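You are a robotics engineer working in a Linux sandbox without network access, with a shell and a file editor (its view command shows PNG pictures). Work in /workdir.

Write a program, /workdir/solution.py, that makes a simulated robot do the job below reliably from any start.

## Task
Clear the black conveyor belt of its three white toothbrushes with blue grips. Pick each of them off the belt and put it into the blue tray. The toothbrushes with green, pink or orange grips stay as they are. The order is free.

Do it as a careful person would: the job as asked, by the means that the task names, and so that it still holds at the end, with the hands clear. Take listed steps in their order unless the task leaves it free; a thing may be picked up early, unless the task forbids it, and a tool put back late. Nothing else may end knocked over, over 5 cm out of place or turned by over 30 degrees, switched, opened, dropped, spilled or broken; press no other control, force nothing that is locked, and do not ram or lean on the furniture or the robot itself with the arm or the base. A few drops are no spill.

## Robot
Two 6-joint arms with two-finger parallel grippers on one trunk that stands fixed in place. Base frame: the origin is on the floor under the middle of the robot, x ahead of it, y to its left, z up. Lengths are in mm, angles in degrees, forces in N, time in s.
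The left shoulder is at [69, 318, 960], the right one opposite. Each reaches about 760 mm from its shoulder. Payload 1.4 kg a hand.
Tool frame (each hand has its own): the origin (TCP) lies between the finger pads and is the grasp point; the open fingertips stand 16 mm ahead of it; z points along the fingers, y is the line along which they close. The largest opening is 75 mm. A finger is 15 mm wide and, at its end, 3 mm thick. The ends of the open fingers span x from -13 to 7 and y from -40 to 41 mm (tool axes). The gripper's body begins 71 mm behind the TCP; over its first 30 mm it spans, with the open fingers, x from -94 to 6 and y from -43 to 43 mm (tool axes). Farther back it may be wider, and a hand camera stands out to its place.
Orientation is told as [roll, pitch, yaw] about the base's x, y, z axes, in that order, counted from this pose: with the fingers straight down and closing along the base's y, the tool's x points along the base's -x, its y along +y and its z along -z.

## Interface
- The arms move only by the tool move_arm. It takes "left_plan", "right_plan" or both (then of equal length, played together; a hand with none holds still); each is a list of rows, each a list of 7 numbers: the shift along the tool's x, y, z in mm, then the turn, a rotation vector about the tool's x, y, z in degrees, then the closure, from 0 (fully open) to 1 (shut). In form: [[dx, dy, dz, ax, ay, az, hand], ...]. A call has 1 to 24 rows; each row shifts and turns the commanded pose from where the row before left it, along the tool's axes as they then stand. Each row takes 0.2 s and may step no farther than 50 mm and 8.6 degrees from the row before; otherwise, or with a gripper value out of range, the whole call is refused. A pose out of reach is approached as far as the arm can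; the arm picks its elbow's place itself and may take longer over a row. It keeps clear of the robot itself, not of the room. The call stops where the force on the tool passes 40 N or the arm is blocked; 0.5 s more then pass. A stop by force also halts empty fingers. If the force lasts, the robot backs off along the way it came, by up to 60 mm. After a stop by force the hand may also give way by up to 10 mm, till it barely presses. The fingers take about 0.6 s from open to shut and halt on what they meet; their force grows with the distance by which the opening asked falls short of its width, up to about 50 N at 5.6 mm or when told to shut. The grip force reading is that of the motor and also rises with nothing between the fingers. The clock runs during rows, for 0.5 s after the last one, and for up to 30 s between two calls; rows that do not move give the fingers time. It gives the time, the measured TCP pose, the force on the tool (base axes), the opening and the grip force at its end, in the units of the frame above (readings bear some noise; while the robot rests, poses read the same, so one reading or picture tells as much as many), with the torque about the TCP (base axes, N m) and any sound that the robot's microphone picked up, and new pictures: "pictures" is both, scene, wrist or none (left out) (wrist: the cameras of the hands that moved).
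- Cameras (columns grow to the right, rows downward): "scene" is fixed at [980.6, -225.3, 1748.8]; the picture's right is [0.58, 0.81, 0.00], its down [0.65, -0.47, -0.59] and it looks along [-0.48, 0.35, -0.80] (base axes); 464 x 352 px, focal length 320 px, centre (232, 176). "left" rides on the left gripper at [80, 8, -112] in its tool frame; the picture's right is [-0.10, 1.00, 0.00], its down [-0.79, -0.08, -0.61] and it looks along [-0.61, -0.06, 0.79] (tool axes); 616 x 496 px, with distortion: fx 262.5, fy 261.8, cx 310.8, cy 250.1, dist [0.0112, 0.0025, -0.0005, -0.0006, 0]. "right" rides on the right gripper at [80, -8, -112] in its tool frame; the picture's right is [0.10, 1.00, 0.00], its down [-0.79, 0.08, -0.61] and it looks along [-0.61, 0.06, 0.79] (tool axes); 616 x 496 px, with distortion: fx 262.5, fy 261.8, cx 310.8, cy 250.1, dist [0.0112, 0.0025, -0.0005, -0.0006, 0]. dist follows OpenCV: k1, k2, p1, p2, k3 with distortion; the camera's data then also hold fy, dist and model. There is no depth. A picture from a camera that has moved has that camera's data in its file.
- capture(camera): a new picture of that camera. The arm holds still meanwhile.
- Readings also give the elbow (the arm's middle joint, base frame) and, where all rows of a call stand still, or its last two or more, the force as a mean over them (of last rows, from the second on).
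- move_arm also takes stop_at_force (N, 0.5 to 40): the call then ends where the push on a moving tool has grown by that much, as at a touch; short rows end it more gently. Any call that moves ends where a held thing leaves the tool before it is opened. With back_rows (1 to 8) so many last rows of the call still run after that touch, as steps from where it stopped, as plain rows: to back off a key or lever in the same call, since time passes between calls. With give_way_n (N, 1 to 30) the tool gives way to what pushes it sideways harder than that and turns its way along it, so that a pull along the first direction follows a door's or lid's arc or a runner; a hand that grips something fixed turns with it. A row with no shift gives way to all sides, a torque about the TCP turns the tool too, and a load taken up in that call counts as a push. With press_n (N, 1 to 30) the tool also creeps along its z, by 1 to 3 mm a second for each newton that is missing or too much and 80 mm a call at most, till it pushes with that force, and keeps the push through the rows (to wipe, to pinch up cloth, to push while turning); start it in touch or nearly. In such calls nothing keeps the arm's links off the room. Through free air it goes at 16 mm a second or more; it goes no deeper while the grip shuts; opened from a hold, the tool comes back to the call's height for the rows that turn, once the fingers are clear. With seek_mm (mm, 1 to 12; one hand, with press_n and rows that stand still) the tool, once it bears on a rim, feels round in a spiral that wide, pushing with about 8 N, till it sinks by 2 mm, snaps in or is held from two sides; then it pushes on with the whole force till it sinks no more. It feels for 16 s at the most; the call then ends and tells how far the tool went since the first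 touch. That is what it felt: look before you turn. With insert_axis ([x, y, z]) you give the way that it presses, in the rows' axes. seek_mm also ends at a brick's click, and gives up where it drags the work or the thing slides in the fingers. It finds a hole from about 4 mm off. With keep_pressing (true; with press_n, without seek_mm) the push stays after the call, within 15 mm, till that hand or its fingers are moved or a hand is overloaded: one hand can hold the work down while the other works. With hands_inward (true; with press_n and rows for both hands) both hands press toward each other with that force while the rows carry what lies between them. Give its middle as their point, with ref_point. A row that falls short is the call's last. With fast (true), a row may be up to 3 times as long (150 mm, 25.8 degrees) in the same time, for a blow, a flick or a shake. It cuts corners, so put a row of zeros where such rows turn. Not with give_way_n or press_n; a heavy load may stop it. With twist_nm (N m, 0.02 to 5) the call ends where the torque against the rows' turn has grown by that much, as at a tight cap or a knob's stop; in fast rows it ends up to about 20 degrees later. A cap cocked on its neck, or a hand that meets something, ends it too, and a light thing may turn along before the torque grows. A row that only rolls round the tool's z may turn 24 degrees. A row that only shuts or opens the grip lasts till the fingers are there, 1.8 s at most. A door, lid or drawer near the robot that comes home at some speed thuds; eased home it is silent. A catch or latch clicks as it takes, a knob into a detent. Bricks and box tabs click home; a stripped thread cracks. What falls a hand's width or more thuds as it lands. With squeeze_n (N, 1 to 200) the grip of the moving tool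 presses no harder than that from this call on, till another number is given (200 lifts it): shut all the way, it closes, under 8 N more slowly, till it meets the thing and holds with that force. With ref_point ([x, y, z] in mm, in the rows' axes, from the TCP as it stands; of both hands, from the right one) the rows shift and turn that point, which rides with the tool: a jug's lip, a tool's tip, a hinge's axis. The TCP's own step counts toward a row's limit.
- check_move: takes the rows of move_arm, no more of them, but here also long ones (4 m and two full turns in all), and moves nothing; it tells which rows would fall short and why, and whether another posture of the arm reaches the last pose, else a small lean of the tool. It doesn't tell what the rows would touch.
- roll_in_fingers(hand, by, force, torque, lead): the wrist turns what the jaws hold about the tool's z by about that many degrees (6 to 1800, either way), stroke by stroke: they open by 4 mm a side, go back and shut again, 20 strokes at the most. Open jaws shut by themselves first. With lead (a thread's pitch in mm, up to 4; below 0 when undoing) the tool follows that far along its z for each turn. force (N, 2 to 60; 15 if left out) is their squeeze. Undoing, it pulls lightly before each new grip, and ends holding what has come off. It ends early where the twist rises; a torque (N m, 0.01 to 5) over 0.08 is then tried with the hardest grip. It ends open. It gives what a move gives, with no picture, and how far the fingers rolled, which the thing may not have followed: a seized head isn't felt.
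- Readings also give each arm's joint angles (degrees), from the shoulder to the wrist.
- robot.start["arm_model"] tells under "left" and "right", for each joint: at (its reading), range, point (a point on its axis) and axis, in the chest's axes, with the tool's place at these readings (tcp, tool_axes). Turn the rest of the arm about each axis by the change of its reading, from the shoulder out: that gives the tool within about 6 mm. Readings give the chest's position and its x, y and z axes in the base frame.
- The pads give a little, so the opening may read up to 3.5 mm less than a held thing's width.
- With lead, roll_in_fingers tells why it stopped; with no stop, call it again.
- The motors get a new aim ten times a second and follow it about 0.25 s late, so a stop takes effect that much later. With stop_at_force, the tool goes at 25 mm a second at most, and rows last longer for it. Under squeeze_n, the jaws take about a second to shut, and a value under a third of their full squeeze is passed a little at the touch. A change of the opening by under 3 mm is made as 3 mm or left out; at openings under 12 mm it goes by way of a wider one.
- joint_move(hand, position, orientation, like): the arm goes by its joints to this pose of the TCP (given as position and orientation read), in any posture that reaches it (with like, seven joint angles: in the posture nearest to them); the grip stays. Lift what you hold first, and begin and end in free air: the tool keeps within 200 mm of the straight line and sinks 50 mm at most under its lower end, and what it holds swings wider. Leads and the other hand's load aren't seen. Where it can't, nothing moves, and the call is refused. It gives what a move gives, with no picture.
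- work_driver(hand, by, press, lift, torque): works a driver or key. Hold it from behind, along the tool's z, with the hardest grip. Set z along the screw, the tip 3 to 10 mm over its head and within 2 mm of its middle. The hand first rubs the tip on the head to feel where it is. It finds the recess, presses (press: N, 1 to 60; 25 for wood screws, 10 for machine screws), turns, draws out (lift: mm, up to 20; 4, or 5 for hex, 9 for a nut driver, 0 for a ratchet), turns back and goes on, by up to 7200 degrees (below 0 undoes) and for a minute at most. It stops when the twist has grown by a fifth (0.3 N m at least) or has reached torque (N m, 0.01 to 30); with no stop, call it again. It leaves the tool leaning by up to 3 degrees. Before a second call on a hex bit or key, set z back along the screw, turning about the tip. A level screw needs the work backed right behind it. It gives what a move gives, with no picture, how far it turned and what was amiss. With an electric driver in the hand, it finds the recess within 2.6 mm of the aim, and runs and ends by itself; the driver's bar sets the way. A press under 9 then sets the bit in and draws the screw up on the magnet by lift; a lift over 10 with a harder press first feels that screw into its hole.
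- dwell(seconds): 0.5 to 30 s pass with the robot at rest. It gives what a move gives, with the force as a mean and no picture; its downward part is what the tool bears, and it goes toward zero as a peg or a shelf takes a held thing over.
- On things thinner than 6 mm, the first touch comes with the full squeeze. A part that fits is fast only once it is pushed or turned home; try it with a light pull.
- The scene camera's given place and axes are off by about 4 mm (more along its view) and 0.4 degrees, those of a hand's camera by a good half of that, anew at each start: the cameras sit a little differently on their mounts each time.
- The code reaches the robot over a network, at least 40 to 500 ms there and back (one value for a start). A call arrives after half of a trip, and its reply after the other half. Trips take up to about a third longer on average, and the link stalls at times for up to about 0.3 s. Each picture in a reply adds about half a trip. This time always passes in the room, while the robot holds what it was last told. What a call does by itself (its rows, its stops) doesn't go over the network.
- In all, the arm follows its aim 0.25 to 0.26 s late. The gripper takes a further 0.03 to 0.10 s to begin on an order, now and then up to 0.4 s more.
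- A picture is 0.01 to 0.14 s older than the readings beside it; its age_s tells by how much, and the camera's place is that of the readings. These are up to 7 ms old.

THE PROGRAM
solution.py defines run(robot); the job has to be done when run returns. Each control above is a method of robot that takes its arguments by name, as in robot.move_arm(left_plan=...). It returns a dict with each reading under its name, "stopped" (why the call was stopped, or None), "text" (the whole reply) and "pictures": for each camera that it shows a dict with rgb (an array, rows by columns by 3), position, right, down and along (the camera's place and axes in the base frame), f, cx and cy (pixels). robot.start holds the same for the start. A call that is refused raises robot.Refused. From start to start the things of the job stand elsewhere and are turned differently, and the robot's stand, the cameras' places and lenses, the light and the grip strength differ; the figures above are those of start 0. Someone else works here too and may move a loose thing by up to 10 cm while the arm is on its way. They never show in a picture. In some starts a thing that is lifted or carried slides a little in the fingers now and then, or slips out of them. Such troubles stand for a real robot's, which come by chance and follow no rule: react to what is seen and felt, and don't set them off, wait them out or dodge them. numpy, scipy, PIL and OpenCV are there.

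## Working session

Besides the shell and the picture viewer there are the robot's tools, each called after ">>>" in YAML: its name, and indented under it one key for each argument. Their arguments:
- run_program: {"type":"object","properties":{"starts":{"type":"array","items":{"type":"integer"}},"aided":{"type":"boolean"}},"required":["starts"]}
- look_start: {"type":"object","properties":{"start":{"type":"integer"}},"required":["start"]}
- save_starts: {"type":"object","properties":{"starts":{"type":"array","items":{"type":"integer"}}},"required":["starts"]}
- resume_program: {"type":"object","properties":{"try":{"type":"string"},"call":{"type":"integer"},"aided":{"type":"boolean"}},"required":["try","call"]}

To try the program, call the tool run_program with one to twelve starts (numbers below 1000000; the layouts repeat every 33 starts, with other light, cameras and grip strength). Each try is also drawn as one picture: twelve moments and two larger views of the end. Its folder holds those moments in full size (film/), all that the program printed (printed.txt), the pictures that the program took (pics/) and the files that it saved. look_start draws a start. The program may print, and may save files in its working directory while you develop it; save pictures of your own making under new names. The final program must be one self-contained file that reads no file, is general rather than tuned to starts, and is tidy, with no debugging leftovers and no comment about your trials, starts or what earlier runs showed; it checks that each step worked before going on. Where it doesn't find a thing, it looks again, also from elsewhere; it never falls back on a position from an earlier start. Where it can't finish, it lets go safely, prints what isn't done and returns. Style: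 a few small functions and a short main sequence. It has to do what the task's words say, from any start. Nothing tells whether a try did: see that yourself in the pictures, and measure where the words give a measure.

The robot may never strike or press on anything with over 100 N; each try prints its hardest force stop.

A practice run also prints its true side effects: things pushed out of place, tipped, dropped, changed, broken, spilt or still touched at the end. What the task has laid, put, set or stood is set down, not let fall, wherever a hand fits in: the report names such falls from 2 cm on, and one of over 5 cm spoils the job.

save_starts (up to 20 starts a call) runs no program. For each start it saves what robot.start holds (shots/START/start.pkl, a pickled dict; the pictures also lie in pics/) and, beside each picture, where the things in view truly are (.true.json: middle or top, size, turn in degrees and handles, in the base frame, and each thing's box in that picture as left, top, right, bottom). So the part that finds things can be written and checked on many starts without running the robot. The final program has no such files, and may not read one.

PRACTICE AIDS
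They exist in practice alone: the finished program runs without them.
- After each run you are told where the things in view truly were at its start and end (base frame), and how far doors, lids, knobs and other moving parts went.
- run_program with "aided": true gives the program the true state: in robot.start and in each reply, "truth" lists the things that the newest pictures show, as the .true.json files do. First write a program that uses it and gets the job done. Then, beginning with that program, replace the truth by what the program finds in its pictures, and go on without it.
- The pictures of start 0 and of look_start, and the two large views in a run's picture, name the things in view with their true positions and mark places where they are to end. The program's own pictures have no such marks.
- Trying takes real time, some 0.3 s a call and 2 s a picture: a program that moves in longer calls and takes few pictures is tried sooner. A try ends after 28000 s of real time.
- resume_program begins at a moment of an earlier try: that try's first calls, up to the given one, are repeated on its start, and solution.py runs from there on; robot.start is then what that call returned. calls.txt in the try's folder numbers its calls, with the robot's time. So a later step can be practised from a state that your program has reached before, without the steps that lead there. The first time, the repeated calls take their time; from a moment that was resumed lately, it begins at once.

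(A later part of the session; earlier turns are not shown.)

```bash
cd /workdir && ls && wc -l src/*.py && cat src/a_geometry.py src/b_vision.py
```

```text
dev
pics
runs
shots
solution.py
src
src_v0
start0
  124 src/a_geometry.py
  327 src/b_vision.py
  112 src/c_motion.py
  142 src/d_plan.py
  207 src/e_job.py
  912 total
"""Clear the conveyor belt: lay its three blue-grip toothbrushes into the blue tray."""
import itertools
from collections import namedtuple

import cv2
import numpy as np
from scipy.optimize import least_squares
from scipy.spatial.transform import Rotation

AHEAD, LEFT, UP = np.eye(3)
FLAT = AHEAD + LEFT
BELT_Z, TABLE_Z = 900.0, 830.0
TRAY_HALF, TRAY_FLOOR, TRAY_RIM = np.array([107.5, 85.0]), 4.0, 22.0
BRUSH_HALF = 93.0

# A toothbrush from its cap to its neck: place along it, radius, height of the axis.
PROFILE = np.array([[-87, 5.0, 7.0], [-70, 6.6, 6.9], [-50, 7.1, 6.9], [-25, 6.6, 6.7],
                    [-5, 6.2, 6.6], [12, 6.6, 6.5], [20, 6.1, 6.0], [28, 5.0, 5.3],
                    [38, 4.0, 4.8], [50, 3.3, 4.5], [60, 3.9, 4.0]])

# The fixed furniture, from the table's near corner: along the belt and across it.
BENCH_AXES = np.array([[1, 1, 0], [1, -1, 0]]) / np.sqrt(2)
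TABLE_WIDTH = 400.0
BELT_START, BELT_SIDES = 335.0, (-405.0, -155.0)
POST = np.array([272.0, -22.0])

# The arms: where they swing, their links, and the wrist's place in the tool frame.
SHOULDERS = {"left": np.array([60.0, 300.0, 960.0]), "right": np.array([60.0, -300.0, 960.0])}
UPPER_ARM, FOREARM = 264.0, 252.2
WRIST = np.array([-44.1, 0.0, -166.2])
FINGERS_DOWN = np.diag([-1.0, 1.0, -1.0])


class Trouble(Exception):
    """A step did not work out."""


# ---------------------------------------------------------------- geometry

class Pose(namedtuple("Pose", "p R")):
    """A frame, or an array of frames: the origin, and the axes as columns."""

    def out(self, points):
        return np.einsum("...ij,...j->...i", self.R, points) + self.p

    def into(self, points):
        return (points - self.p) @ self.R

    def then(self, local):
        return Pose(self.out(local.p), self.R @ local.R)

    def inverse(self):
        return Pose(-self.p @ self.R, self.R.T)

    def shifted(self, by):
        return Pose(self.p + by, self.R)

    def turned(self, by, about):
        twist = turn(by)
        return Pose(Pose(about, twist).out(self.p - about), twist @ self.R)

    def take(self, *index):
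        return Pose(self.p[index], self.R[index])

    @property
    def heading(self):
        return bearing(self.R[..., 0])


def stack(poses):
    return Pose(*map(np.array, zip(*poses)))


def turn(by):
    flat = Rotation.from_rotvec(np.reshape(by, (-1, 3)), degrees=True)
    return flat.as_matrix().reshape(np.shape(by) + (3,))


def rotvec(matrix):
    return Rotation.from_matrix(matrix).as_rotvec(degrees=True)


def level(point, heading):
    return Pose(np.array(point, float), turn(np.multiply.outer(heading, UP)))


def way(heading):
    return turn(heading * UP)[:, 0]


def bearing(v):
    return np.degrees(np.arctan2(v[..., 1], v[..., 0]))


def wrap(angle, period=360):
    return (angle + period / 2) % period - period / 2


def length(v):
    return np.linalg.norm(v, axis=-1)


def unit(v):
    return v / length(v)[..., None]


def box_points(*ranges):
    return np.array(list(itertools.product(*ranges)), float)


def tool_pose(reading, hand):
    angles = Rotation.from_euler("xyz", reading[hand + "_orientation"], degrees=True)
    return Pose(np.array(reading[hand + "_position"], float), angles.as_matrix() @ FINGERS_DOWN)


def leaning(point, heading, tilt):
    """The tool at a point, its fingers leaning from straight down toward a heading."""
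    return Pose(np.array(point, float), turn(heading * UP) @ turn(-tilt * LEFT) @ FINGERS_DOWN)


def finger_corners(opening, side):
    tip = box_points((-9, 7), (opening / 2, opening / 2 + 3), (16,))
    root = box_points((-66, 8), (opening / 2, opening / 2 + 29), (-64,))
    return np.vstack([tip, root]) * [1, side, 1]

# ---------------------------------------------------------------- seeing

class View:
    """One picture as maps of whiteness and blueness, with the camera's own hand blanked out."""

    def __init__(self, reading, camera):
        self.data = data = reading["pictures"][camera]
        self.on_hand = camera != "scene"
        self.eye = Pose(np.array(data["position"], float),
                        np.array([data["right"], data["down"], data["along"]], float).T)
        rgb = cv2.GaussianBlur(data["rgb"].astype(np.float32), (0, 0), 0.9 if self.on_hand else 0.5)
        red, green, blue = np.log(rgb + 15).transpose(2, 0, 1)
        self.maps = np.dstack([red, blue - np.maximum(red, green)])
        if self.on_hand:
            self.tool, opening = tool_pose(reading, camera), reading[camera + "_grip_width"]
            body = box_points((-94, 8), (-55, 55), (-60, -95))
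            for part in (finger_corners(opening, 1), finger_corners(opening, -1), body):
                self.blank(self.tool.out(part))

    def blank(self, points):
        mask = np.zeros(self.maps.shape[:2], np.uint8)
        cv2.fillConvexPoly(mask, cv2.convexHull(self.project(points).round().astype(np.int32)), 1)
        self.maps[cv2.dilate(mask, np.ones((7, 7))) > 0] = np.nan

    def move_to(self, tool):
        """Take the picture as made from this pose of the tool."""
        self.eye, self.tool = tool.then(self.tool.inverse().then(self.eye)), tool

    def project(self, points):
        d, q = self.data, self.eye.into(points)
        depth = np.maximum(q[..., 2], 1.0)
        x, y = np.clip(q[..., 0] / depth, -3, 3), np.clip(q[..., 1] / depth, -3, 3)
        k1, k2, p1, p2, k3 = d.get("dist", (0, 0, 0, 0, 0))
        r2 = x * x + y * y
        gain = 1 + r2 * (k1 + r2 * (k2 + r2 * k3))
        u = x * gain + 2 * p1 * x * y + p2 * (r2 + 2 * x * x)
        v = y * gain + 2 * p2 * x * y + p1 * (r2 + 2 * y * y)
        return np.stack([d["cx"] + d["f"] * u, d["cy"] + d.get("fy", d["f"]) * v], -1)

    def read(self, pixels):
        """Whiteness and blueness at a 2-D array of pixels; NaN where nothing is seen."""
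        values = cv2.remap(self.maps, pixels.astype(np.float32), None, cv2.INTER_LINEAR,
                           borderValue=(np.nan, np.nan))
        return values[..., 0], values[..., 1]

    def at(self, points):
        return self.read(self.project(points))

    def plan(self, frame, half, step):
        """The view from above on the plane of a frame: its points, whiteness and blueness."""
        ticks = np.arange(-half, half + step / 2, step)
        points = frame.out(np.dstack([*np.meshgrid(ticks, ticks), np.zeros((ticks.size,) * 2)]))
        return (points, *self.at(points))


def straight_lines(view):
    """A hand picture's straight edges: normals of their planes of sight, middle rays, weights."""
    d = view.data
    grey = cv2.GaussianBlur(cv2.cvtColor(d["rgb"], cv2.COLOR_RGB2GRAY), (0, 0), 0.8)
    ends = cv2.createLineSegmentDetector().detect((255 * (grey / 255) ** 0.6).astype(np.uint8))[0]
    ends = ends.reshape(-1, 2, 2)
    size = length(ends[:, 0] - ends[:, 1])
    keep = (size > 22) & np.isfinite(view.read(ends.mean(1)[None])[0][0])
    lens = np.array([[d["f"], 0, d["cx"]], [0, d["fy"], d["cy"]], [0, 0, 1]])
    ends = cv2.undistortPoints(ends[keep].reshape(-1, 1, 2), lens, np.array(d["dist"]))
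    rays = unit(np.insert(ends.reshape(-1, 2, 2), 2, 1, axis=-1)) @ view.eye.R.T
    return unit(np.cross(rays[:, 0], rays[:, 1])), unit(rays.sum(1)), np.minimum(size[keep], 150)


def find_bend(views, shoulder):
    """The turn, in the arm's axes, that sets the pictures' edges square with the furniture."""
    seen = [(level(shoulder, bearing(v.tool.out(WRIST) - shoulder)).R, *straight_lines(v))
            for v in views]
    weights = np.concatenate([s[3] for s in seen]) / 50

    def misfit(bend, tolerance):
        misses = []
        for arm, normals, rays, _ in seen:
            axes = (np.vstack([BENCH_AXES, UP]) @ turn(arm @ bend)).T
            spread = np.sqrt(np.maximum(1 - (rays @ axes) ** 2, 0.1))
            misses.append((np.degrees(np.abs(normals @ axes)) / spread).min(1) / tolerance)
        m = np.concatenate(misses)
        return np.r_[m * np.sqrt(weights / (1 + m * m)), bend / 8]

    bend = min(box_points(*[np.arange(-9, 10, 1.5)] * 3), key=lambda b: length(misfit(b, 1.5)))
    for tolerance in (1.2, 0.6):
        bend = least_squares(misfit, bend, args=(tolerance,)).x
    return bend


def patch_mean(values, along, across, step, least=0.4):
    """For each cell of a plan, the mean over a box placed from it; NaN if too little is seen."""
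    size = [max(1, int(round((b - a) / step))) | 1 for a, b in (along, across)]
    seen = np.isfinite(values)
    total, share = (cv2.blur(m.astype(np.float32), size, borderType=cv2.BORDER_CONSTANT)
                    for m in (np.where(seen, values, 0), seen))
    mean = np.where(share > least, total / np.maximum(share, 1e-6), np.nan).astype(np.float32)
    shift = np.float32([[1, 0, -round(np.mean(along) / step)], [0, 1, -round(np.mean(across) / step)]])
    return cv2.warpAffine(mean, shift, mean.shape[::-1], flags=cv2.INTER_NEAREST, borderValue=np.nan)


def find_bench(views):
    """The table's near corner, from the edges of table and belt in several pictures."""
    edges = [((0, 0), (240, 0), (0, 1), TABLE_Z), ((0, 0), (0, TABLE_WIDTH), (1, 0), TABLE_Z),
             ((0, TABLE_WIDTH), (400, TABLE_WIDTH), (0, -1), TABLE_Z),
             ((420, BELT_SIDES[0]), (750, BELT_SIDES[0]), (0, -1), BELT_Z),
             ((420, BELT_SIDES[1]), (750, BELT_SIDES[1]), (0, 1), BELT_Z)]
    corners = box_points(np.arange(100, 420, 3), np.arange(20, 440, 3))
    score = 0
    for view, (start, end, brighter, z) in itertools.product(views, edges):
        line = corners[:, None] + np.linspace(start, end, 24)
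        light, dark = (view.at((line + side * np.array(brighter)) @ BENCH_AXES + z * UP)[0]
                       for side in (9, -9))
        score = score + np.nan_to_num(np.clip(light - dark, -0.2, 0.7)).mean(1)
    best = score > 0.97 * score.max()
    return np.median(corners[best], axis=0) @ BENCH_AXES


def brush_scores(white, blue, step):
    """How much each cell of a plan looks like a brush's middle, head to the right or the left."""
    sides = [patch_mean(white, (0, 0), (b, b), step) for b in (-14, -10, 10, 14)]
    ground = np.fmax(np.fmin(*sides[:2]), np.fmin(*sides[2:]))
    ridge = np.clip(patch_mean(white, (0, 0), (-2, 2), step) - ground, -0.2, 0.45)
    for sense in (1, -1):
        def mean(values, start, end):
            return patch_mean(values, sorted((sense * start, sense * end)), (-2, 2), step)
        handle, neck = mean(ridge, -80, -22), mean(ridge, 32, 60)
        body = np.fmin(mean(blue, -80, -22), mean(blue, 32, 60))
        ovals, bristles, cap = (np.clip(mean(blue, *part) - body, 0, 0.3)
                                for part in ((-15, 25), (68, 90), (-94, -86)))
        stem = np.clip(np.fmax(handle, neck) + 2 * np.fmin(handle, neck), 0, None) / 1.35
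        marks = (2 * ovals + np.nan_to_num(bristles, nan=0.1) + np.nan_to_num(cap, nan=0.1)) / 1.2
        plain = np.clip(1 - 4 * np.nan_to_num(mean(blue, -80, -22) - body - 0.04).clip(0), 0, 1)
        yield sense, np.nan_to_num(stem * marks * plain)


def brush_guesses(view, centre, half, least=0.1):
    """Places round a point of a surface that look like a blue-grip brush, best first."""
    step, found = 2.0, []
    for heading in range(0, 180, 3):
        points, white, blue = view.plan(level(centre + 8 * UP, heading), half + BRUSH_HALF, step)
        near = np.linalg.norm((points - centre)[..., :2], axis=-1) < half
        for sense, score in brush_scores(white, blue, step):
            score = cv2.GaussianBlur(score.astype(np.float32), (3, 3), 0)
            peaks = near & (score > least) & (score == cv2.dilate(score, np.ones((9, 21))))
            found += [(float(s), level(p - 8 * UP, heading + 90 * (1 - sense)))
                      for s, p in zip(score[peaks], points[peaks])]
    brushes = []
    for score, pose in sorted(found, key=lambda f: -f[0]):
        if not any(np.all(np.abs(other.into(pose.p))[:2] < (110, 14)) for _, other in brushes):
            brushes.append((score, pose))
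    return brushes


def tray_guess(view, centre, half):
    """Where a blue patch round a point of the table is most like the tray's silhouette."""
    step, best = 4.0, (-1.0, None)
    for heading in range(0, 180, 4):
        frame, score = level(centre, heading), 0
        points, _, foot = view.plan(frame, half + 140, step)
        rim = view.plan(frame.shifted(TRAY_RIM * UP), half + 140, step)[2]
        for axis, sign in itertools.product((0, 1), (1, -1)):
            def band(blue, start, end):
                box = [(-h, h) for h in TRAY_HALF]
                box[axis] = sorted(sign * (TRAY_HALF[axis] + np.array([start, end])))
                return patch_mean(blue.clip(0, 0.25), *box, step, 0.2)
            faces_eye = sign * (view.eye.p - points) @ frame.R[:, axis] > TRAY_HALF[axis]
            steps = [band(blue, -24, -2) - band(blue, 2, 24) for blue in (foot, rim)]
            score = score + np.nan_to_num(np.where(faces_eye, *steps), nan=0.08)
        score = score * (length(points - centre) < half)
        if score.max() > best[0]:
            best = score.max(), level(points.reshape(-1, 3)[score.argmax()], heading)
    return best[1]


def brush_outline(eye):
    """A brush's edges as seen from eye: (points, map), the inside to the left of each line."""
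    def profile(s):
        return (np.interp(s, PROFILE[:, 0], PROFILE[:, k]) for k in (1, 2))
    s = np.arange(-82.0, 60, 4)
    radius, height = profile(s)
    axis = np.c_[s, 0 * s, height]
    side = radius[:, None] * unit(np.cross(eye - axis, [1, 0, 0]))
    lines = [(axis - side, 0), ((axis + side)[::-1], 0)]
    arc = np.radians(np.arange(-75, 76, 15))[:, None]
    cap = np.array([-88.0, 0, 7])
    left = unit(np.cross(eye - cap, [1, 0, 0]))
    back = unit(np.cross(eye - cap, left))
    lines.append((cap + 5 * (back * np.cos(arc) - left * np.sin(arc)), 1))
    seam = 0.8 * arc - np.arctan2(-eye[1], eye[2] - 7)
    lines.append((np.c_[-85.8 + 0 * arc, 5.1 * np.sin(seam), 7 + 5.1 * np.cos(seam)], 1))
    if eye[0] > 60:
        lines.append((np.c_[77 + 16 * np.cos(arc), 6.6 * np.sin(arc), 2.5 + 0 * arc], 0))
    ring = np.radians(np.arange(0, 360, 20))
    for middle, length, width in ((-7.2, 9.3, 3.6), (16.3, 10.3, 4.8)):
        x, y = middle + length * np.cos(ring), width * np.sin(ring)
        radius, height = profile(x)
        lines.append((np.c_[x, y, height + np.sqrt(radius ** 2 - y ** 2)], 1))
    return lines


def tray_outline(eye):
    """The tray's silhouette: the foot of the walls that face the eye, the rim of the others."""
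    lines = []
    for k in range(4):
        out, along = way(90 * k), way(90 * k + 90)
        depth, half = TRAY_HALF[k % 2], TRAY_HALF[1 - k % 2] - 16
        middle = (depth - 1.5) * out + UP if eye @ out > depth else depth * out + TRAY_RIM * UP
        lines.append((middle + np.linspace(-half, half, 24)[:, None] * along, 1))
    return lines


def edge_points(view, pose, outline, reach):
    """Model points with the edges found within reach pixels: points, pixels, normals."""
    offsets = np.arange(-reach - 1.5, reach + 1.6, 0.5)
    found = []
    for points, is_blue in outline(pose.into(view.eye.p)):
        pixels = view.project(pose.out(points))
        tangent = np.gradient(pixels, axis=0)
        normal = unit(np.c_[-tangent[:, 1], tangent[:, 0]] + 1e-9)
        white, blue = view.read(pixels[:, None] + offsets[:, None] * normal[:, None])
        values = blue if is_blue else np.exp(white) / 200 - blue
        fall = np.nan_to_num(values[:, :-6] - values[:, 6:])
        best = (fall * (1 - 0.3 * np.abs(offsets[3:-3]) / reach)).argmax(1)
        rows = np.arange(len(points))
        close = np.abs(np.arange(fall.shape[1]) - best[:, None]) <= 4
        weight = np.clip(fall - 0.5 * fall[rows, best, None], 0, None) * close + 1e-9
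        shift = weight @ offsets[3:-3] / weight.sum(1)
        whole = np.isfinite(values[rows, best] + values[rows, best + 6])
        good = whole & (fall[rows, best] > 0.06)
        found.append((points[good], (pixels + shift[:, None] * normal)[good], normal[good]))
    return [np.vstack(column) for column in zip(*found)]


def fit_outline(view, guess, outline, spreads, reaches):
    """Refine a pose on a picture's edges, trusting it to the spreads of its shifts and turns.

    Gives the share of the outline that agrees with the picture, and the pose.
    """
    pose = guess
    for reach in reaches:
        points, pixels, normals = edge_points(view, pose, outline, reach)
        if len(points) < 12:
            return 0.0, pose
        tolerance = max(0.8, reach / 5)

        def moved(d, pose=pose):
            return Pose(pose.p + d[:3], turn(d[3:]) @ pose.R)

        def misses(d):
            return np.sum((view.project(moved(d).out(points)) - pixels) * normals, 1)

        def residuals(d):
            m, change = misses(d) / tolerance, guess.inverse().then(moved(d))
            return np.r_[np.sign(m) * np.sqrt(np.log1p(m * m)),
                         np.r_[change.p, rotvec(change.R)] / spreads]

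        d = least_squares(residuals, np.zeros(6), x_scale=[3, 3, 3, 1, 1, 1], max_nfev=20).x
        pose = moved(d)
    whole = np.vstack([line for line, _ in outline(pose.into(view.eye.p))])
    in_view = np.isfinite(view.at(pose.out(whole)[None])[0]).sum()
    return np.sum(np.abs(misses(d)) < 1.5) / max(in_view, 0.55 * len(whole)), pose


def fit_brush(view, guesses, spreads):
    """Fit a brush from one guess after another until a fit is good."""
    best = (0.0, guesses[0])
    for guess in guesses:
        fit = fit_outline(view, guess, brush_outline, spreads, (8, 5, 3, 3))
        best = max(best, fit, key=lambda f: f[0])
        if best[0] > 0.85:
            break
    return best


def nudged(pose, along, across):
    shifts = sorted(box_points(along, across, [0]), key=length)
    return [Pose(pose.out(shift), pose.R) for shift in shifts]


def find_brushes(view, centre, half, height_spread):
    """The blue-grip brushes that lie round a point of a surface."""
    brushes = []
    for _, guess in brush_guesses(view, centre, half)[:8]:
        share, pose = fit_brush(view, [guess], (30, 30, height_spread, 10, 0.7, 15))
        if share > 0.68 and not any(length(pose.p - other.p) < 10 for other in brushes):
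            brushes.append(pose)
    return brushes


def track_brush(view, brush):
    guesses = nudged(brush, (0, -10, 10), (0, -6, 6, -12, 12))
    share, pose = fit_brush(view, guesses, (12, 12, 4, 10, 0.7, 8))
    if share < 0.65:
        raise Trouble("the brush is no longer where it lay")
    return pose


def track_held(view, held):
    """The pose in the tool frame of the brush in the fingers, which is then blanked out."""
    brush, spreads = view.tool.then(held), (10, 2.5, 0.1, 10, 0.1, 1)
    share, pose = fit_brush(view, [brush], spreads)
    if share < 0.8:
        pinch, hinge = view.tool.out(12 * UP), view.tool.R[:, 1]
        guesses = [guess.turned(pitch * hinge, pinch) for pitch in (0, -10, 10, -20, 20)
                   for guess in nudged(brush, (0, -8, 8, -16, 16), [0])]
        slid_share, slid = fit_brush(view, guesses, spreads)
        if slid_share > share + 0.1:
            share, pose = slid_share, slid
    brush = pose if share > 0.3 else brush
    view.blank(brush.out(box_points((-96, 96), (-9, 9), (-2, 20))))
    return view.tool.inverse().then(brush)


def find_tray(view, centre, half):
    """The tray round a point of the table: the share of its outline that fits, and its pose."""
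    height, slope, reaches = (10, 3, (20, 12, 6, 3)) if view.on_hand else (0.5, 0.3, (5, 3, 2))
    return fit_outline(view, tray_guess(view, centre, half), tray_outline,
                       (40, 40, height, slope, slope, 20), reaches)


def track_tray(view, tray):
    share, pose = fit_outline(view, tray, tray_outline, (6, 6, 4, 1, 1, 2), (22, 12, 6, 3))
    if share < 0.45:
        raise Trouble("the tray is no longer where it stood")
    return pose
```

```bash
cd /workdir && cat src/c_motion.py src/d_plan.py
```

```text
# ---------------------------------------------------------------- moving

class Hand:
    """One arm. Its poses are the true ones: the readings, set right by what its camera saw."""

    def __init__(self, robot, name):
        self.robot, self.name, self.shoulder = robot, name, SHOULDERS[name]
        self.reading, self.aim, self.closure = robot.start, tool_pose(robot.start, name), 0.0
        self.bend, self.held = np.zeros(3), None

    def true(self, pose, sense=1):
        wrist = pose.out(WRIST)
        bend = level(wrist, bearing(wrist - self.shoulder)).R @ self.bend
        return pose.turned(sense * bend, wrist)

    def as_read(self, pose):
        return self.true(pose, -1)

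    @property
    def pose(self):
        return self.true(tool_pose(self.reading, self.name))

    @property
    def opening(self):
        return self.reading[self.name + "_grip_width"]

    @property
    def holds(self):
        return self.closure == 1 and self.opening > 2

    def joints(self, poses):
        """The arm's stretch and the angles of its wrist's pitch and roll at these poses."""
        poses = self.as_read(poses)
        wrist = poses.out(WRIST) - self.shoulder
        outward, fingers = unit(wrist * FLAT), poses.R[..., 2]
        pitch = np.arctan2(np.sum(fingers * outward, -1), -fingers[..., 2])
        out, up = length(wrist * FLAT) - 20 - 74 * np.sin(pitch), wrist[..., 2] + 74 * np.cos(pitch)
        stretch = np.hypot(out, up)
        fold = (FOREARM ** 2 + stretch ** 2 - UPPER_ARM ** 2) / (2 * FOREARM * stretch)
        slope = np.arctan2(up, out) - np.arccos(np.clip(fold, -1, 1))
        back = -np.cos(pitch)[..., None] * outward - np.sin(pitch)[..., None] * UP
        roll = np.arctan2(np.sum(back * poses.R[..., 1], -1), np.sum(back * poses.R[..., 0], -1))
        return stretch, 76.3 + np.degrees(slope - pitch), np.degrees(roll)

    def station(self, radius, toward, z, tilt):
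        return leaning(self.shoulder * FLAT + radius * way(toward) + z * UP, toward, tilt)

    def eased(self, pose):
        """The pose, drawn toward the shoulder as far as the arm needs to reach it with ease."""
        inward = unit((self.shoulder - pose.p) * FLAT)
        poses = Pose(pose.p + np.outer(np.arange(0, 300, 5), inward), np.tile(pose.R, (60, 1, 1)))
        return poses.take(np.argmax(self.joints(poses)[0] < 495))

    def arc(self, start, end, step):
        """Poses from start to end that swing round the shoulder."""
        swing = wrap(bearing(end.p - self.shoulder) - bearing(start.p - self.shoulder))
        flat = end.turned(-swing * UP, self.shoulder)
        shift, twist = flat.p - start.p, rotvec(flat.R @ start.R.T)
        sweep = np.radians(abs(swing)) * max(length((q.p - self.shoulder) * FLAT) for q in (start, end))
        count = int(max((length(shift) + sweep) / step, (length(twist) + abs(swing)) / 7)) + 1
        return [start.turned(k * twist, start.p).shifted(k * shift).turned(k * swing * UP, self.shoulder)
                for k in np.arange(1, count + 1) / count]

    def send(self, rows, **options):
        for k in range(0, len(rows), 24):
            self.reading = self.robot.move_arm(**{self.name + "_plan": rows[k:k + 24]}, **options)
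            if self.reading["stopped"]:
                self.aim = tool_pose(self.reading, self.name)
                raise Trouble(f"the {self.name} hand was stopped: {self.reading['stopped']}")

    def go(self, *targets, step=35):
        rows = []
        for target in targets:
            stretch, pitch, roll = self.joints(target)
            if stretch > 514 or abs(pitch) > 88 or abs(roll) > 117:
                raise Trouble(f"the {self.name} hand cannot reach {target.p.round()}")
        for target in targets:
            for pose in self.arc(self.aim, self.as_read(target), step):
                move, self.aim = self.aim.inverse().then(pose), pose
                rows.append([*move.p.tolist(), *rotvec(move.R).tolist(), self.closure])
        self.send(rows)

    def lower(self, target, enough):
        """Come down on a pose till the hand is low enough or sinks no more. Gives its height over it."""
        trim, heights = np.zeros(3), []
        for height in range(17, -39, -5):
            self.go(target.shifted(trim + height * UP))
            miss = self.pose.p - target.p
            heights.append(miss[2])
            if miss[2] < enough:
                break
            if len(heights) > 2 and heights[-3] - heights[-1] < 2:
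                self.go(target.shifted(trim + (height + 7) * UP))
                break
            if miss[2] > 9:
                trim -= 0.6 * miss * FLAT
        return heights[-1]

    def lift(self, height):
        self.go(self.eased(self.pose.shifted(height * UP)), step=20)

    def open_to(self, opening):
        self.closure = float(1 - opening / 75)
        self.send([[0.0] * 6 + [self.closure]] * 3)

    def look(self):
        self.send([[0.0] * 6 + [self.closure]], pictures="wrist")
        view = View(self.reading, self.name)
        view.move_to(self.pose)
        return view


# ---------------------------------------------------------------- planning

OPENING, RELEASE = 28.0, 21.0
POST_RADIUS = 32.0
HOPELESS, RELAY_COST = 60.0, 3.0
LANES, LANE_STEPS = np.arange(-7, 8) * 8.5, 4
SLANTS = np.arange(-24, 25, 8)
ROLLS = np.arange(-30, 31, 10)

Plan = namedtuple("Plan", "cost spot roll")


def excess(value, limit, scale):
    return (np.maximum(value - limit, 0) / scale) ** 2


def distance(points, start, end):
    """From points to the stretch between start and end."""
    run = end - start
    share = np.clip(np.sum((points - start) * run, -1) / np.sum(run * run, -1), 0, 1)
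    return length(points - start - share[..., None] * run)


def hand_balls(opening):
    """Balls that fill the gripper and its camera: centre in the tool frame, radius."""
    fingers = [(x, side * (opening / 2 + r), z, r) for side in (1, -1)
               for x, z, r in ((-5, 13, 2.5), (4, 13, 2.5), (-4, 2, 5), (-10, -14, 8))]
    return np.array(fingers + [(80, 0, -112, 22), (-45, 0, -95, 62), (*WRIST, 55)])


def brush_rods(brushes, radius=7.0):
    return [(*brush.out([(-86, 0, 7), (86, 0, 7)]), radius) for brush in brushes]


def tray_rods(tray):
    corners = (TRAY_HALF - 1.5) * np.array([(1, 1), (1, -1), (-1, -1), (-1, 1), (1, 1)])
    return [(*tray.out(np.c_[corners[k:k + 2], (z, z)]), 1.5) for k in range(4) for z in (11, 21)]


def gap(poses, balls, rods):
    """The least gap between balls that ride with the poses and rods (start, end, radius)."""
    centres = poses.take(slice(None), None).out(balls[:, :3])
    return np.min([distance(centres, a, b) - r - balls[:, 3] for a, b, r in rods], axis=(0, 2))


def brush_gap(spots, rods):
    return gap(spots, box_points(np.linspace(-86, 86, 9), [0], [7], [7]), rods)


def rolled(roll):
    """A brush's frame, turned about the brush's own axis."""
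    return level((0, 0, 0), 0).turned(roll * AHEAD, 7 * UP)


def all_grips():
    """Poses of the tool in a brush's frame, the fingertips on the ground, and their costs."""
    plain = box_points((-65, -50, -35, -20, -5, 10, 25, 45), (1, -1), range(15, 41, 5), [0])
    far = box_points((-78, -60, -35, 20, 45, 75), (1, -1), [40], (-14, 0, 14))
    grips, costs = [], []
    for s, sense, tilt, roll in np.vstack([plain, far[far[:, 0] * far[:, 1] < 0]]):
        sin, cos = np.sin(np.radians(tilt)), np.cos(np.radians(tilt))
        tool = leaning((s - sense * 11.5 * sin, 0, 16 * cos + 6 * sin), 90 - 90 * sense, tilt)
        grips.append(rolled(roll).then(tool).shifted(abs(roll) / 4 * UP))
        costs.append(((s + 15) / 45) ** 2 + excess(s, 15, 25) + excess(tilt, 22, 14) + abs(roll) / 5)
    return stack(grips), np.array(costs)


def tray_spots(tray):
    return tray.then(stack([level(lane * way(slant + 90), slant + flip)
                            for slant in SLANTS for flip in (0, 180) for lane in LANES]))


class Planner:
    """Weighs grips and places to lay a brush by reach and by the room that they leave."""

    def __init__(self, hands, corner):
        self.hands, self.corner = hands, corner
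        self.post = self.bench(*POST, 0)
        self.grips, self.grip_costs = all_grips()

    def bench(self, along, across, z):
        return self.corner + np.array([along, across]) @ BENCH_AXES + z * UP

    def rods(self, tray, brushes):
        post = (self.post, self.post + 2000 * UP, POST_RADIUS + 25)
        return [post] + tray_rods(tray) + brush_rods(brushes)

    def pose_costs(self, hand, poses, opening, rods):
        stretch, pitch, roll = hand.joints(poses.shifted(25 * UP))
        cost = excess(stretch, 475, 20) + excess(np.abs(pitch), 72, 8) + excess(np.abs(roll), 85, 15)
        cost[(stretch > 508) | (np.abs(pitch) > 84) | (np.abs(roll) > 110)] = HOPELESS
        fit = poses.take(cost < HOPELESS)
        arm = distance(self.post, hand.shoulder * FLAT, fit.out(WRIST) * FLAT) - POST_RADIUS - 70
        room = np.minimum(gap(fit, hand_balls(opening), rods), arm)
        cost[cost < HOPELESS] += excess(-room, -4, 4)
        return np.minimum(cost, HOPELESS)

    def pick_costs(self, hand, brushes, rods):
        """The costs of taking brushes that lie at these poses, by brush and grip."""
        poses = brushes.take(slice(None), None).then(self.grips)
        return self.pose_costs(hand, poses, OPENING + 4, rods) + self.grip_costs

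    def lay_costs(self, hand, grips, spots, rods):
        """The costs of laying a brush down, by grip, spot and roll about its axis."""
        frames = spots.take(slice(None), None).then(stack(map(rolled, ROLLS)))
        poses = frames.then(grips.take(slice(None), None, None))
        return self.pose_costs(hand, poses, RELEASE, rods) + (ROLLS / 22) ** 2

    def into_tray(self, hand, grips, tray, inside):
        """For each grip the best place in the tray that leaves nearer lanes for the brushes to come."""
        spots = tray_spots(tray.shifted(TRAY_FLOOR * UP))
        tight = (excess(-brush_gap(spots, tray_rods(tray)), -13, 4)
                 + excess(-brush_gap(spots, self.rods(tray, [])[:1] + brush_rods(inside)), -19, 6))
        costs = self.lay_costs(hand, grips, spots, self.rods(tray, inside)) + tight[:, None]
        lanes = costs.min(2).reshape(len(costs), -1, len(LANES)).clip(0, 12)
        nearer = LANE_STEPS * (1 if tray.into(hand.shoulder)[1] > 0 else -1)
        padded = np.pad(lanes, ((0, 0), (0, 0), (len(LANES),) * 2), constant_values=12)
        for k in range(1, 3 - len(inside)):
            later = padded[..., np.arange(len(LANES)) + len(LANES) + k * nearer]
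            costs = costs + 0.5 * (later - lanes).clip(0).reshape(len(costs), -1, 1)
        return self.best(costs, spots)

    def onto_table(self, hand, grips, tray, inside, onward):
        """For each grip the best place on the table from which a hand takes the brush to the tray."""
        spots = stack([level(self.bench(u, v, tray.p[2]), heading) for u, v, heading in
                       box_points(range(50, 240, 36), range(50, 360, 36), range(0, 360, 20))])
        ends = (np.array([spots.out(s * BRUSH_HALF * AHEAD) for s in (1, -1)]) - self.corner) @ BENCH_AXES.T
        rods = self.rods(tray, inside)
        free = (np.all((ends > 25) & (ends < (265, TABLE_WIDTH - 25)), axis=(0, 2))
                & (brush_gap(spots, rods) > 30) & (length(spots.p - tray.p) > 100))
        if not free.any():
            return [Plan(HOPELESS, None, 0)] * len(grips.p)
        spots = spots.take(free)
        after = np.min([self.pick_costs(h, spots, rods) + onward[h] for h in self.hands], axis=(0, 2))
        return self.best(self.lay_costs(hand, grips, spots, rods) + after[:, None] + RELAY_COST, spots)

    @staticmethod
    def best(costs, spots):
        places = (np.unravel_index(c.argmin(), c.shape) for c in costs)
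        return [Plan(c[i, j], spots.take(i), ROLLS[j]) for c, (i, j) in zip(costs, places)]
```

```bash
cd /workdir && cat src/e_job.py dev/x_log.py dev/mk.sh dev/build.sh dev/logs.py
```

```text
# ---------------------------------------------------------------- the job

BRUSHES = 3
PARKED = {"left": 35, "right": -5}


def unrolled(brush, up):
    """A brush's frame, turned about its axis till its z is nearest to up."""
    along = brush.R[:, 0]
    side = unit(np.cross(up, along))
    axes = np.c_[along, side, np.cross(along, side)]
    return Pose(brush.out(7 * UP) - axes @ (7 * UP), axes)


def in_tray(tray, brush):
    ends = tray.into(brush.out([(-BRUSH_HALF, 0, 7), (BRUSH_HALF, 0, 7)]))
    return np.all(np.abs(ends[:, :2]) < TRAY_HALF + 2)


def survey(hand, bearings):
    """Look round from near the shoulder, and learn how the hand sits off its readings."""
    hand.go(hand.pose.shifted(max(0, BELT_Z + 75 - hand.pose.p[2]) * UP))
    hand.open_to(0)
    views = []
    for toward in bearings:
        hand.go(hand.station(220, toward, 1040, 25))
        views.append(hand.look())
    hand.bend = find_bend(views, hand.shoulder)
    for view in views:
        view.move_to(hand.true(view.tool))
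    hand.go(hand.station(220, PARKED[hand.name], 1020, 25))
    return views


class Job:
    """What is known of the workplace, and the steps of the work."""

    def __init__(self, robot):
        self.left, self.right = self.hands = Hand(robot, "left"), Hand(robot, "right")
        views = survey(self.right, (45, 5)) + survey(self.left, (35, -10))
        views.append(View(robot.start, "scene"))
        self.plan = Planner(self.hands, find_bench(views))
        self.belt = self.plan.bench(500, np.mean(BELT_SIDES), BELT_Z)
        self.table = self.plan.bench(130, TABLE_WIDTH / 2, TABLE_Z)
        self.tray = max((find_tray(view, self.table, 280) for view in views[::-1][:2]),
                        key=lambda fit: fit[0])[1]
        self.contents, self.busy, self.last = [], None, (self.left, self.belt)

    @property
    def inside(self):
        return [self.tray.then(brush) for brush in self.contents]

    def park(self):
        if self.busy:
            self.travel(self.busy, self.busy.station(220, PARKED[self.busy.name], 1020, 25))
            self.busy = None

    def travel(self, hand, target):
        """Go to a pose in free air, the other arm out of the way, drawn in to pass the post."""
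        if hand is not self.busy:
            self.park()
            self.busy = hand
        post = self.plan.post - hand.shoulder
        sides = [bearing(p - hand.shoulder) - bearing(post) for p in (hand.pose.p, target.p)]
        drawn_in = [hand.station(min(220, length(post * FLAT) - 215),
                                 bearing(post) + np.sign(side) * max(abs(side), 28), 1020, 25)
                    for side in sides if sides[0] * sides[1] < 0]
        hand.go(*drawn_in, target)

    def look(self, hand, point, aside=0):
        """A picture of the surroundings of a point."""
        offset = (point - hand.shoulder) * FLAT
        pose = hand.station(length(offset) - 120, bearing(offset) + aside, point[2] + 170, 25)
        self.travel(hand, hand.eased(pose))
        view = hand.look()
        if hand.holds:
            hand.held = track_held(view, hand.held)
        return view

    def look_at_tray(self, hand):
        """Find the tray and what lies in it. Gives the brushes that lie on the table round it."""
        for point, aside in ((self.tray.p, 0), (self.table, 0), (self.table, -12)):
            view = self.look(hand, point * FLAT + TABLE_Z * UP, aside)
            share, tray = find_tray(view, self.table, 280)
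            if share < 0.8:
                continue
            flipped = abs(wrap(tray.heading - self.tray.heading)) > 90
            self.tray = tray = tray.then(level((0, 0, 0), 180 * flipped))
            if length((tray.p - point) * FLAT) > 50:
                return self.look_at_tray(hand)
            if hand.holds:
                return []
            brushes = find_brushes(view, tray.p + TRAY_FLOOR * UP, 220, 1)
            self.contents = [tray.inverse().then(brush) for brush in brushes if in_tray(tray, brush)]
            return [brush for brush in brushes if not in_tray(tray, brush)]
        raise Trouble("the blue tray is not to be seen")

    def loose_brushes(self, hand, point):
        if length((point - self.tray.p) * FLAT) < 60:
            return self.look_at_tray(hand)
        brushes = find_brushes(self.look(hand, point), point, 230, 8)
        return [brush for brush in brushes if not in_tray(self.tray, brush)]

    def search(self):
        """The first hand that sees brushes outside the tray, and those brushes."""
        looks = [self.last, (self.left, self.belt)]
        for hand, point in looks:
            brushes = self.loose_brushes(hand, point)
            if brushes:
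                return hand, brushes
        return None, []

    def ways_on(self, hand, grips, onward=None):
        """For each grip the better of laying the brush in the tray, or on the table on its way."""
        onward = onward or self.onward()
        direct = self.plan.into_tray(hand, grips, self.tray, self.inside)
        relayed = self.plan.onto_table(hand, grips, self.tray, self.inside, onward)
        return [min(pair, key=lambda plan: plan.cost) for pair in zip(direct, relayed)]

    def onward(self):
        return {hand: np.array([plan.cost for plan in
                                self.plan.into_tray(hand, self.plan.grips, self.tray, self.inside)])
                for hand in self.hands}

    def choose(self, hands, brushes):
        """The hand, brush and grip with which a brush gets to the tray most easily."""
        onward, options = self.onward(), []
        for hand in hands:
            later = [plan.cost for plan in self.ways_on(hand, self.plan.grips, onward)]
            for brush in brushes:
                rods = self.plan.rods(self.tray, self.inside + [b for b in brushes if b is not brush])
                costs = self.plan.pick_costs(hand, stack([unrolled(brush, UP)]), rods)[0] + later
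                options.append((costs.min(), hand, brush, self.plan.grips.take(costs.argmin())))
        cost, *choice = min(options, key=lambda option: option[0])
        if cost >= HOPELESS:
            raise Trouble("no hand can get that brush to the tray")
        return choice

    def pick(self, hand, brush, grip):
        self.last = hand, self.belt if brush.p[2] > BELT_Z - 30 else brush.p
        hand.open_to(OPENING)
        for height in (65, 28):
            self.travel(hand, hand.eased(unrolled(brush, UP).then(grip).shifted(height * UP)))
            brush = track_brush(hand.look(), brush)
        if hand.lower(unrolled(brush, UP).then(grip), -12) > 10:
            raise Trouble("the fingers came down on something")
        hand.open_to(0)
        held = hand.pose.inverse().then(brush)
        hand.held = held.shifted(-held.p * LEFT)
        hand.lift(20)
        hand.lift(45)
        if not hand.holds:
            raise Trouble("the brush did not stay in the fingers")

    def lay(self, hand):
        self.look_at_tray(hand)
        plan = self.ways_on(hand, stack([unrolled(hand.held, -UP).inverse()]))[0]
        if plan.cost >= HOPELESS:
            raise Trouble("there is no place to lay the brush")
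        to_tray = in_tray(self.tray, plan.spot)
        place = self.tray.inverse().then(plan.spot).then(rolled(plan.roll))

        def target():
            return self.tray.then(place).then(unrolled(hand.held, -UP).inverse())

        for height in (70, 34):
            hand.go(hand.eased(target().shifted(height * UP)))
            view = hand.look()
            hand.held = track_held(view, hand.held)
            if to_tray:
                self.tray = track_tray(view, self.tray)
        self.last = hand, self.tray.p if to_tray else plan.spot.p
        if hand.lower(target(), 3) > 14:
            raise Trouble("the brush came down on something")
        hand.open_to(RELEASE)
        hand.go(Pose(hand.pose.out(-18 * UP), hand.pose.R))
        hand.lift(50)
        hand.open_to(0)

    def step(self):
        """Do the next thing. False once there is nothing left to do."""
        if self.busy and self.busy.holds:
            self.lay(self.busy)
            return True
        seer, brushes = self.search()
        if brushes:
            hand, brush, grip = self.choose(self.hands, brushes)
            if hand is seer:
                self.pick(hand, brush, grip)
            else:
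                self.last = hand, brush.p
        return bool(brushes)


def run(robot):
    job = Job(robot)
    for _ in range(20):
        try:
            if not job.step():
                break
        except Trouble as trouble:
            print(trouble)
            job.busy.lift(40)
    job.park()
    print(f"{len(job.inside)} of {BRUSHES} brushes lie in the tray")


# ---- development wrapper
import pickle, time, sys
np.set_printoptions(precision=1,suppress=True,linewidth=200)
_LOG=[]; _OUT=[]; _N=[0]
def _p(*a): _OUT.append('[%d] '%_N[0]+' '.join(str(x) for x in a))
def _ps(p): return 'None' if p is None else '(%.0f,%.0f,%.0f h%.0f p%.0f r%.0f)'%(*p.p,p.heading,np.degrees(np.arcsin(p.R[2,0])),np.degrees(np.arctan2(p.R[2,1],p.R[2,2])))
def _gs(g):
    return 'grip(%.0f,%.0f,%.0f t%.0f r%.0f)'%(*g.p,np.degrees(np.arctan2(g.R[0,2],-g.R[2,2])),np.degrees(np.arcsin(g.R[1,2])))
class _Spy:
    def __init__(s,r): s.r=r; s.start=r.start; s.Refused=r.Refused; s.truth={}
    def __getattr__(s,n):
        def f(**k):
            o=getattr(s.r,n)(**k); _N[0]+=1
            if o.get('stopped'): _p('STOP',o['stopped'])
            if 'ound' in o.get('text',''): _p('TEXT',[l for l in o['text'].split('\n') if 'ound' in l])
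            return o
        return f
def _wrap(owner,name,after):
    f=owner[name] if isinstance(owner,dict) else getattr(owner,name)
    def g(*a,**k):
        r=f(*a,**k); after(r,*a); return r
    if isinstance(owner,dict): owner[name]=g
    else: setattr(owner,name,g)
_G=globals(); _trace=[]
def _look(v,h):
    _LOG.append(dict(n=_N[0],hand=h.name,bend=h.bend.copy(),held=h.held if h.holds else None,reading=h.reading,fits=[]))
    v.idx=len(_LOG)-1
_wrap(Hand,'look',_look)
_last=[0]
def _fit(r,v,pose,outline,*a):
    _last[0]=r[0]
    if hasattr(v,'idx'): _LOG[v.idx]['fits'].append((outline.__name__,r[0],tuple(pose),tuple(r[1])))
_wrap(_G,'fit_outline',_fit)
_wrap(_G,'fit_brush',lambda r,*a:_last.__setitem__(0,r[0]))
_wrap(_G,'find_brushes',lambda r,v,*a:_p('#%d brushes'%v.idx,*map(_ps,r),[round(float(f[1]),2) for f in _LOG[v.idx]['fits'] if f[0][0]=='b']))
_wrap(_G,'track_brush',lambda r,v,b:_p('#%d track'%v.idx,'%.2f'%_last[0],b.into(r.p),_ps(r)))
_wrap(_G,'track_held',lambda r,v,b:_p('#%d held'%v.idx,'%.2f'%_last[0],_gs(r.inverse())))
_wrap(_G,'track_tray',lambda r,v,b:_p('#%d ttray'%v.idx,'%.2f'%_last[0],b.into(r.p),_ps(r)))
_wrap(_G,'find_tray',lambda r,v,*a:_p('#%s tray'%getattr(v,'idx','s'),'%.2f'%r[0],_ps(r[1])))
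_wrap(_G,'find_bend',lambda r,*a:_p('bend',r))
_wrap(Job,'choose',lambda r,*a:_p('choose',r[0].name,_ps(r[1]),_gs(r[2])))
_wrap(Job,'ways_on',lambda r,j,h,g,*a:len(r)==1 and _p('lay %.1f'%r[0].cost,_ps(j.tray.inverse().then(r[0].spot)),'roll',r[0].roll))
_wrap(Hand,'go',lambda r,h,*t:_trace.append((h.pose,h.reading[h.name+'_wrist_force'][2])))
_wrap(Hand,'open_to',lambda r,h,o:h.holds and _p('width',h.opening))
_lower=Hand.lower
def _low(h,t,*a):
    _trace.clear(); r=_lower(h,t,*a); e=way(t.heading+180); A=np.array([e,np.cross(UP,e),UP])
    _p('lower',' '.join('%.0f/%.0f/%.1f'%tuple(A@(q.p-t.p)) for q,f in _trace),'rot',A@rotvec(h.pose.R@t.R.T),'Fz',_trace[-1][1]); return r
Hand.lower=_low
_print=print
def print(*a): _p('>>',*a); _print(*a)
_run=run
def run(robot):
    try: _run(_Spy(robot))
    finally:
        for l in _LOG: l['held']=l['held'] and tuple(l['held'])
        pickle.dump((robot.start,_LOG),open('log.pkl','wb')); open('trace.txt','w').write('\n'.join(_OUT)+'\n')
#!/bin/bash
cd /workdir; dev/build.sh; cat dev/sol.py dev/x_log.py > solution.py; python -c "import solution"
#!/bin/bash
cd /workdir; cat src/[a-z]_*.py > ${1:-dev/sol.py}
import sys,time,glob,pickle; sys.path.insert(0,'/workdir/dev')
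from draw import *
import sol
np.set_printoptions(precision=1,suppress=True,linewidth=200,formatter={'float':lambda v:'%5.1f'%v})
class Fake:
    def __init__(s,start): s.start=start
_c={}
def log(run):
    run=glob.glob('/workdir/runs/*%s'%run)[-1] if not run.startswith('/') else run
    if run not in _c: _c.clear(); _c[run]=pickle.load(open(run+'/log.pkl','rb'))
    return _c[run]
def view(run,i):
    start,L=log(run); l=L[i]; h=Hand(Fake(start),l['hand']); h.bend=l['bend']; h.reading=l['reading']
    v=View(l['reading'],l['hand']); v.move_to(h.pose); v.log=l; return v
def ps(p): return 'None' if p is None else '(%.0f,%.0f,%.0f h%.0f p%.1f r%.0f)'%(*p.p,p.heading,np.degrees(np.arcsin(p.R[2,0])),np.degrees(np.arctan2(p.R[2,1],p.R[2,2])))
if __name__=='__main__':
    run=sys.argv[1]; sc=float(sys.argv[2]); cols=int(sys.argv[3]); ims=[]
    for i in map(int,sys.argv[4:]):
        v=view(run,i)
        items=[(Pose(*f[3]),getattr(sol,f[0]),(0,255,0) if f[1]>.68 else (0,0,255)) for f in v.log['fits'] if f[1]>.5 and sc>0]
        im=overlay(v,items,abs(sc),.9); cv2.putText(im,'#%d'%i,(5,20),0,.7,(0,255,255),2); ims.append(im)
    sheet(ims,cols)
```

>>> run_program:
  starts: [6,0,25]
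  aided: true

```text
start 6: the program ran to its end; ended at 216 s after 125 calls; force stops 0; side effects: none; picture: runs/012_start6/film.png
truly, at the start (base frame, mm): blank toothbrush middle [556.0, 561.0, 909.0], turned 41.0 degrees; blue tray middle [505.0, 27.0, 841.0], turned 56.0 degrees; blank toothbrush middle [487.0, 616.0, 909.0], turned 38.0 degrees; blank toothbrush middle [378.0, 640.0, 909.0], turned 50.0 degrees
truly, at the end (base frame, mm): blank toothbrush middle [493.0, 2.0, 843.0], turned -34.0 degrees; blue tray middle [505.0, 27.0, 841.0], turned 56.0 degrees; blank toothbrush middle [514.0, 30.0, 843.0], turned -34.0 degrees; blank toothbrush middle [535.0, 67.0, 843.0], turned -34.0 degrees; blank green-grip toothbrush middle [591.0, 276.0, 843.0], turned 135.0 degrees; grey tray middle [606.0, 288.0, 841.0], turned 45.0 degrees; blank pink-grip toothbrush middle [622.0, 299.0, 843.0], turned 135.0 degrees
2 of 3 brushes lie in the tray

start 0: the program ran to its end; ended at 472 s after 255 calls; force stops 0; side effects: none; picture: runs/012_start0/film.png
truly, at the start (base frame, mm): blank toothbrush middle [552.0, 481.0, 909.0], turned 45.0 degrees; blue tray middle [705.0, -73.0, 841.0], turned -117.0 degrees; blank toothbrush middle [515.0, 528.0, 909.0], turned -150.0 degrees; blank toothbrush middle [436.0, 622.0, 909.0], turned 59.0 degrees
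truly, at the end (base frame, mm): blank toothbrush middle [488.0, -5.0, 836.0], turned 46.0 degrees; blue tray middle [704.0, -73.0, 841.0], turned -117.0 degrees; blank toothbrush middle [694.0, -69.0, 842.0], turned -31.0 degrees; blank toothbrush middle [712.0, -62.0, 842.0], turned -28.0 degrees
the brush is no longer where it lay
the left hand was stopped: stopped in row 3 (left hand): the held thing left the tool; the commanded pose is now the measured one
the right hand was stopped: stopped in row 6 (right hand): the held thing left the tool; the commanded pose is now the measured one
0 of 3 brushes lie in the tray

start 25: the program ran to its end; ended at 564 s after 278 calls; force stops 0; side effects: none; picture: runs/012_start25/film.png
truly, at the start (base frame, mm): blank toothbrush middle [632.0, 478.0, 909.0], turned 67.0 degrees; blue tray middle [667.0, -56.0, 841.0], turned 144.0 degrees; blank toothbrush middle [547.0, 504.0, 909.0], turned -126.0 degrees; blank toothbrush middle [493.0, 590.0, 909.0], turned 29.0 degrees
truly, at the end (base frame, mm): blank toothbrush middle [627.0, -25.0, 843.0], turned 53.0 degrees; blue tray middle [666.0, -54.0, 841.0], turned 144.0 degrees; blank toothbrush middle [682.0, -71.0, 843.0], turned -127.0 degrees; blank toothbrush middle [701.0, -77.0, 843.0], turned 51.0 degrees; printer-side guard door middle [-152.0, 458.0, 1221.0], turned to 100.0 degrees (shut 0.0, open 100.0)
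truly, parts that move: printer-side guard door turns from 0 (shut) to 100 (open) degrees: 100 at the start, 100 to 100 on the way, 100 at the end
the right hand was stopped: stopped in row 5 (right hand): the held thing left the tool; the commanded pose is now the measured one
the brush did not stay in the fingers
2 of 3 brushes lie in the tray
```

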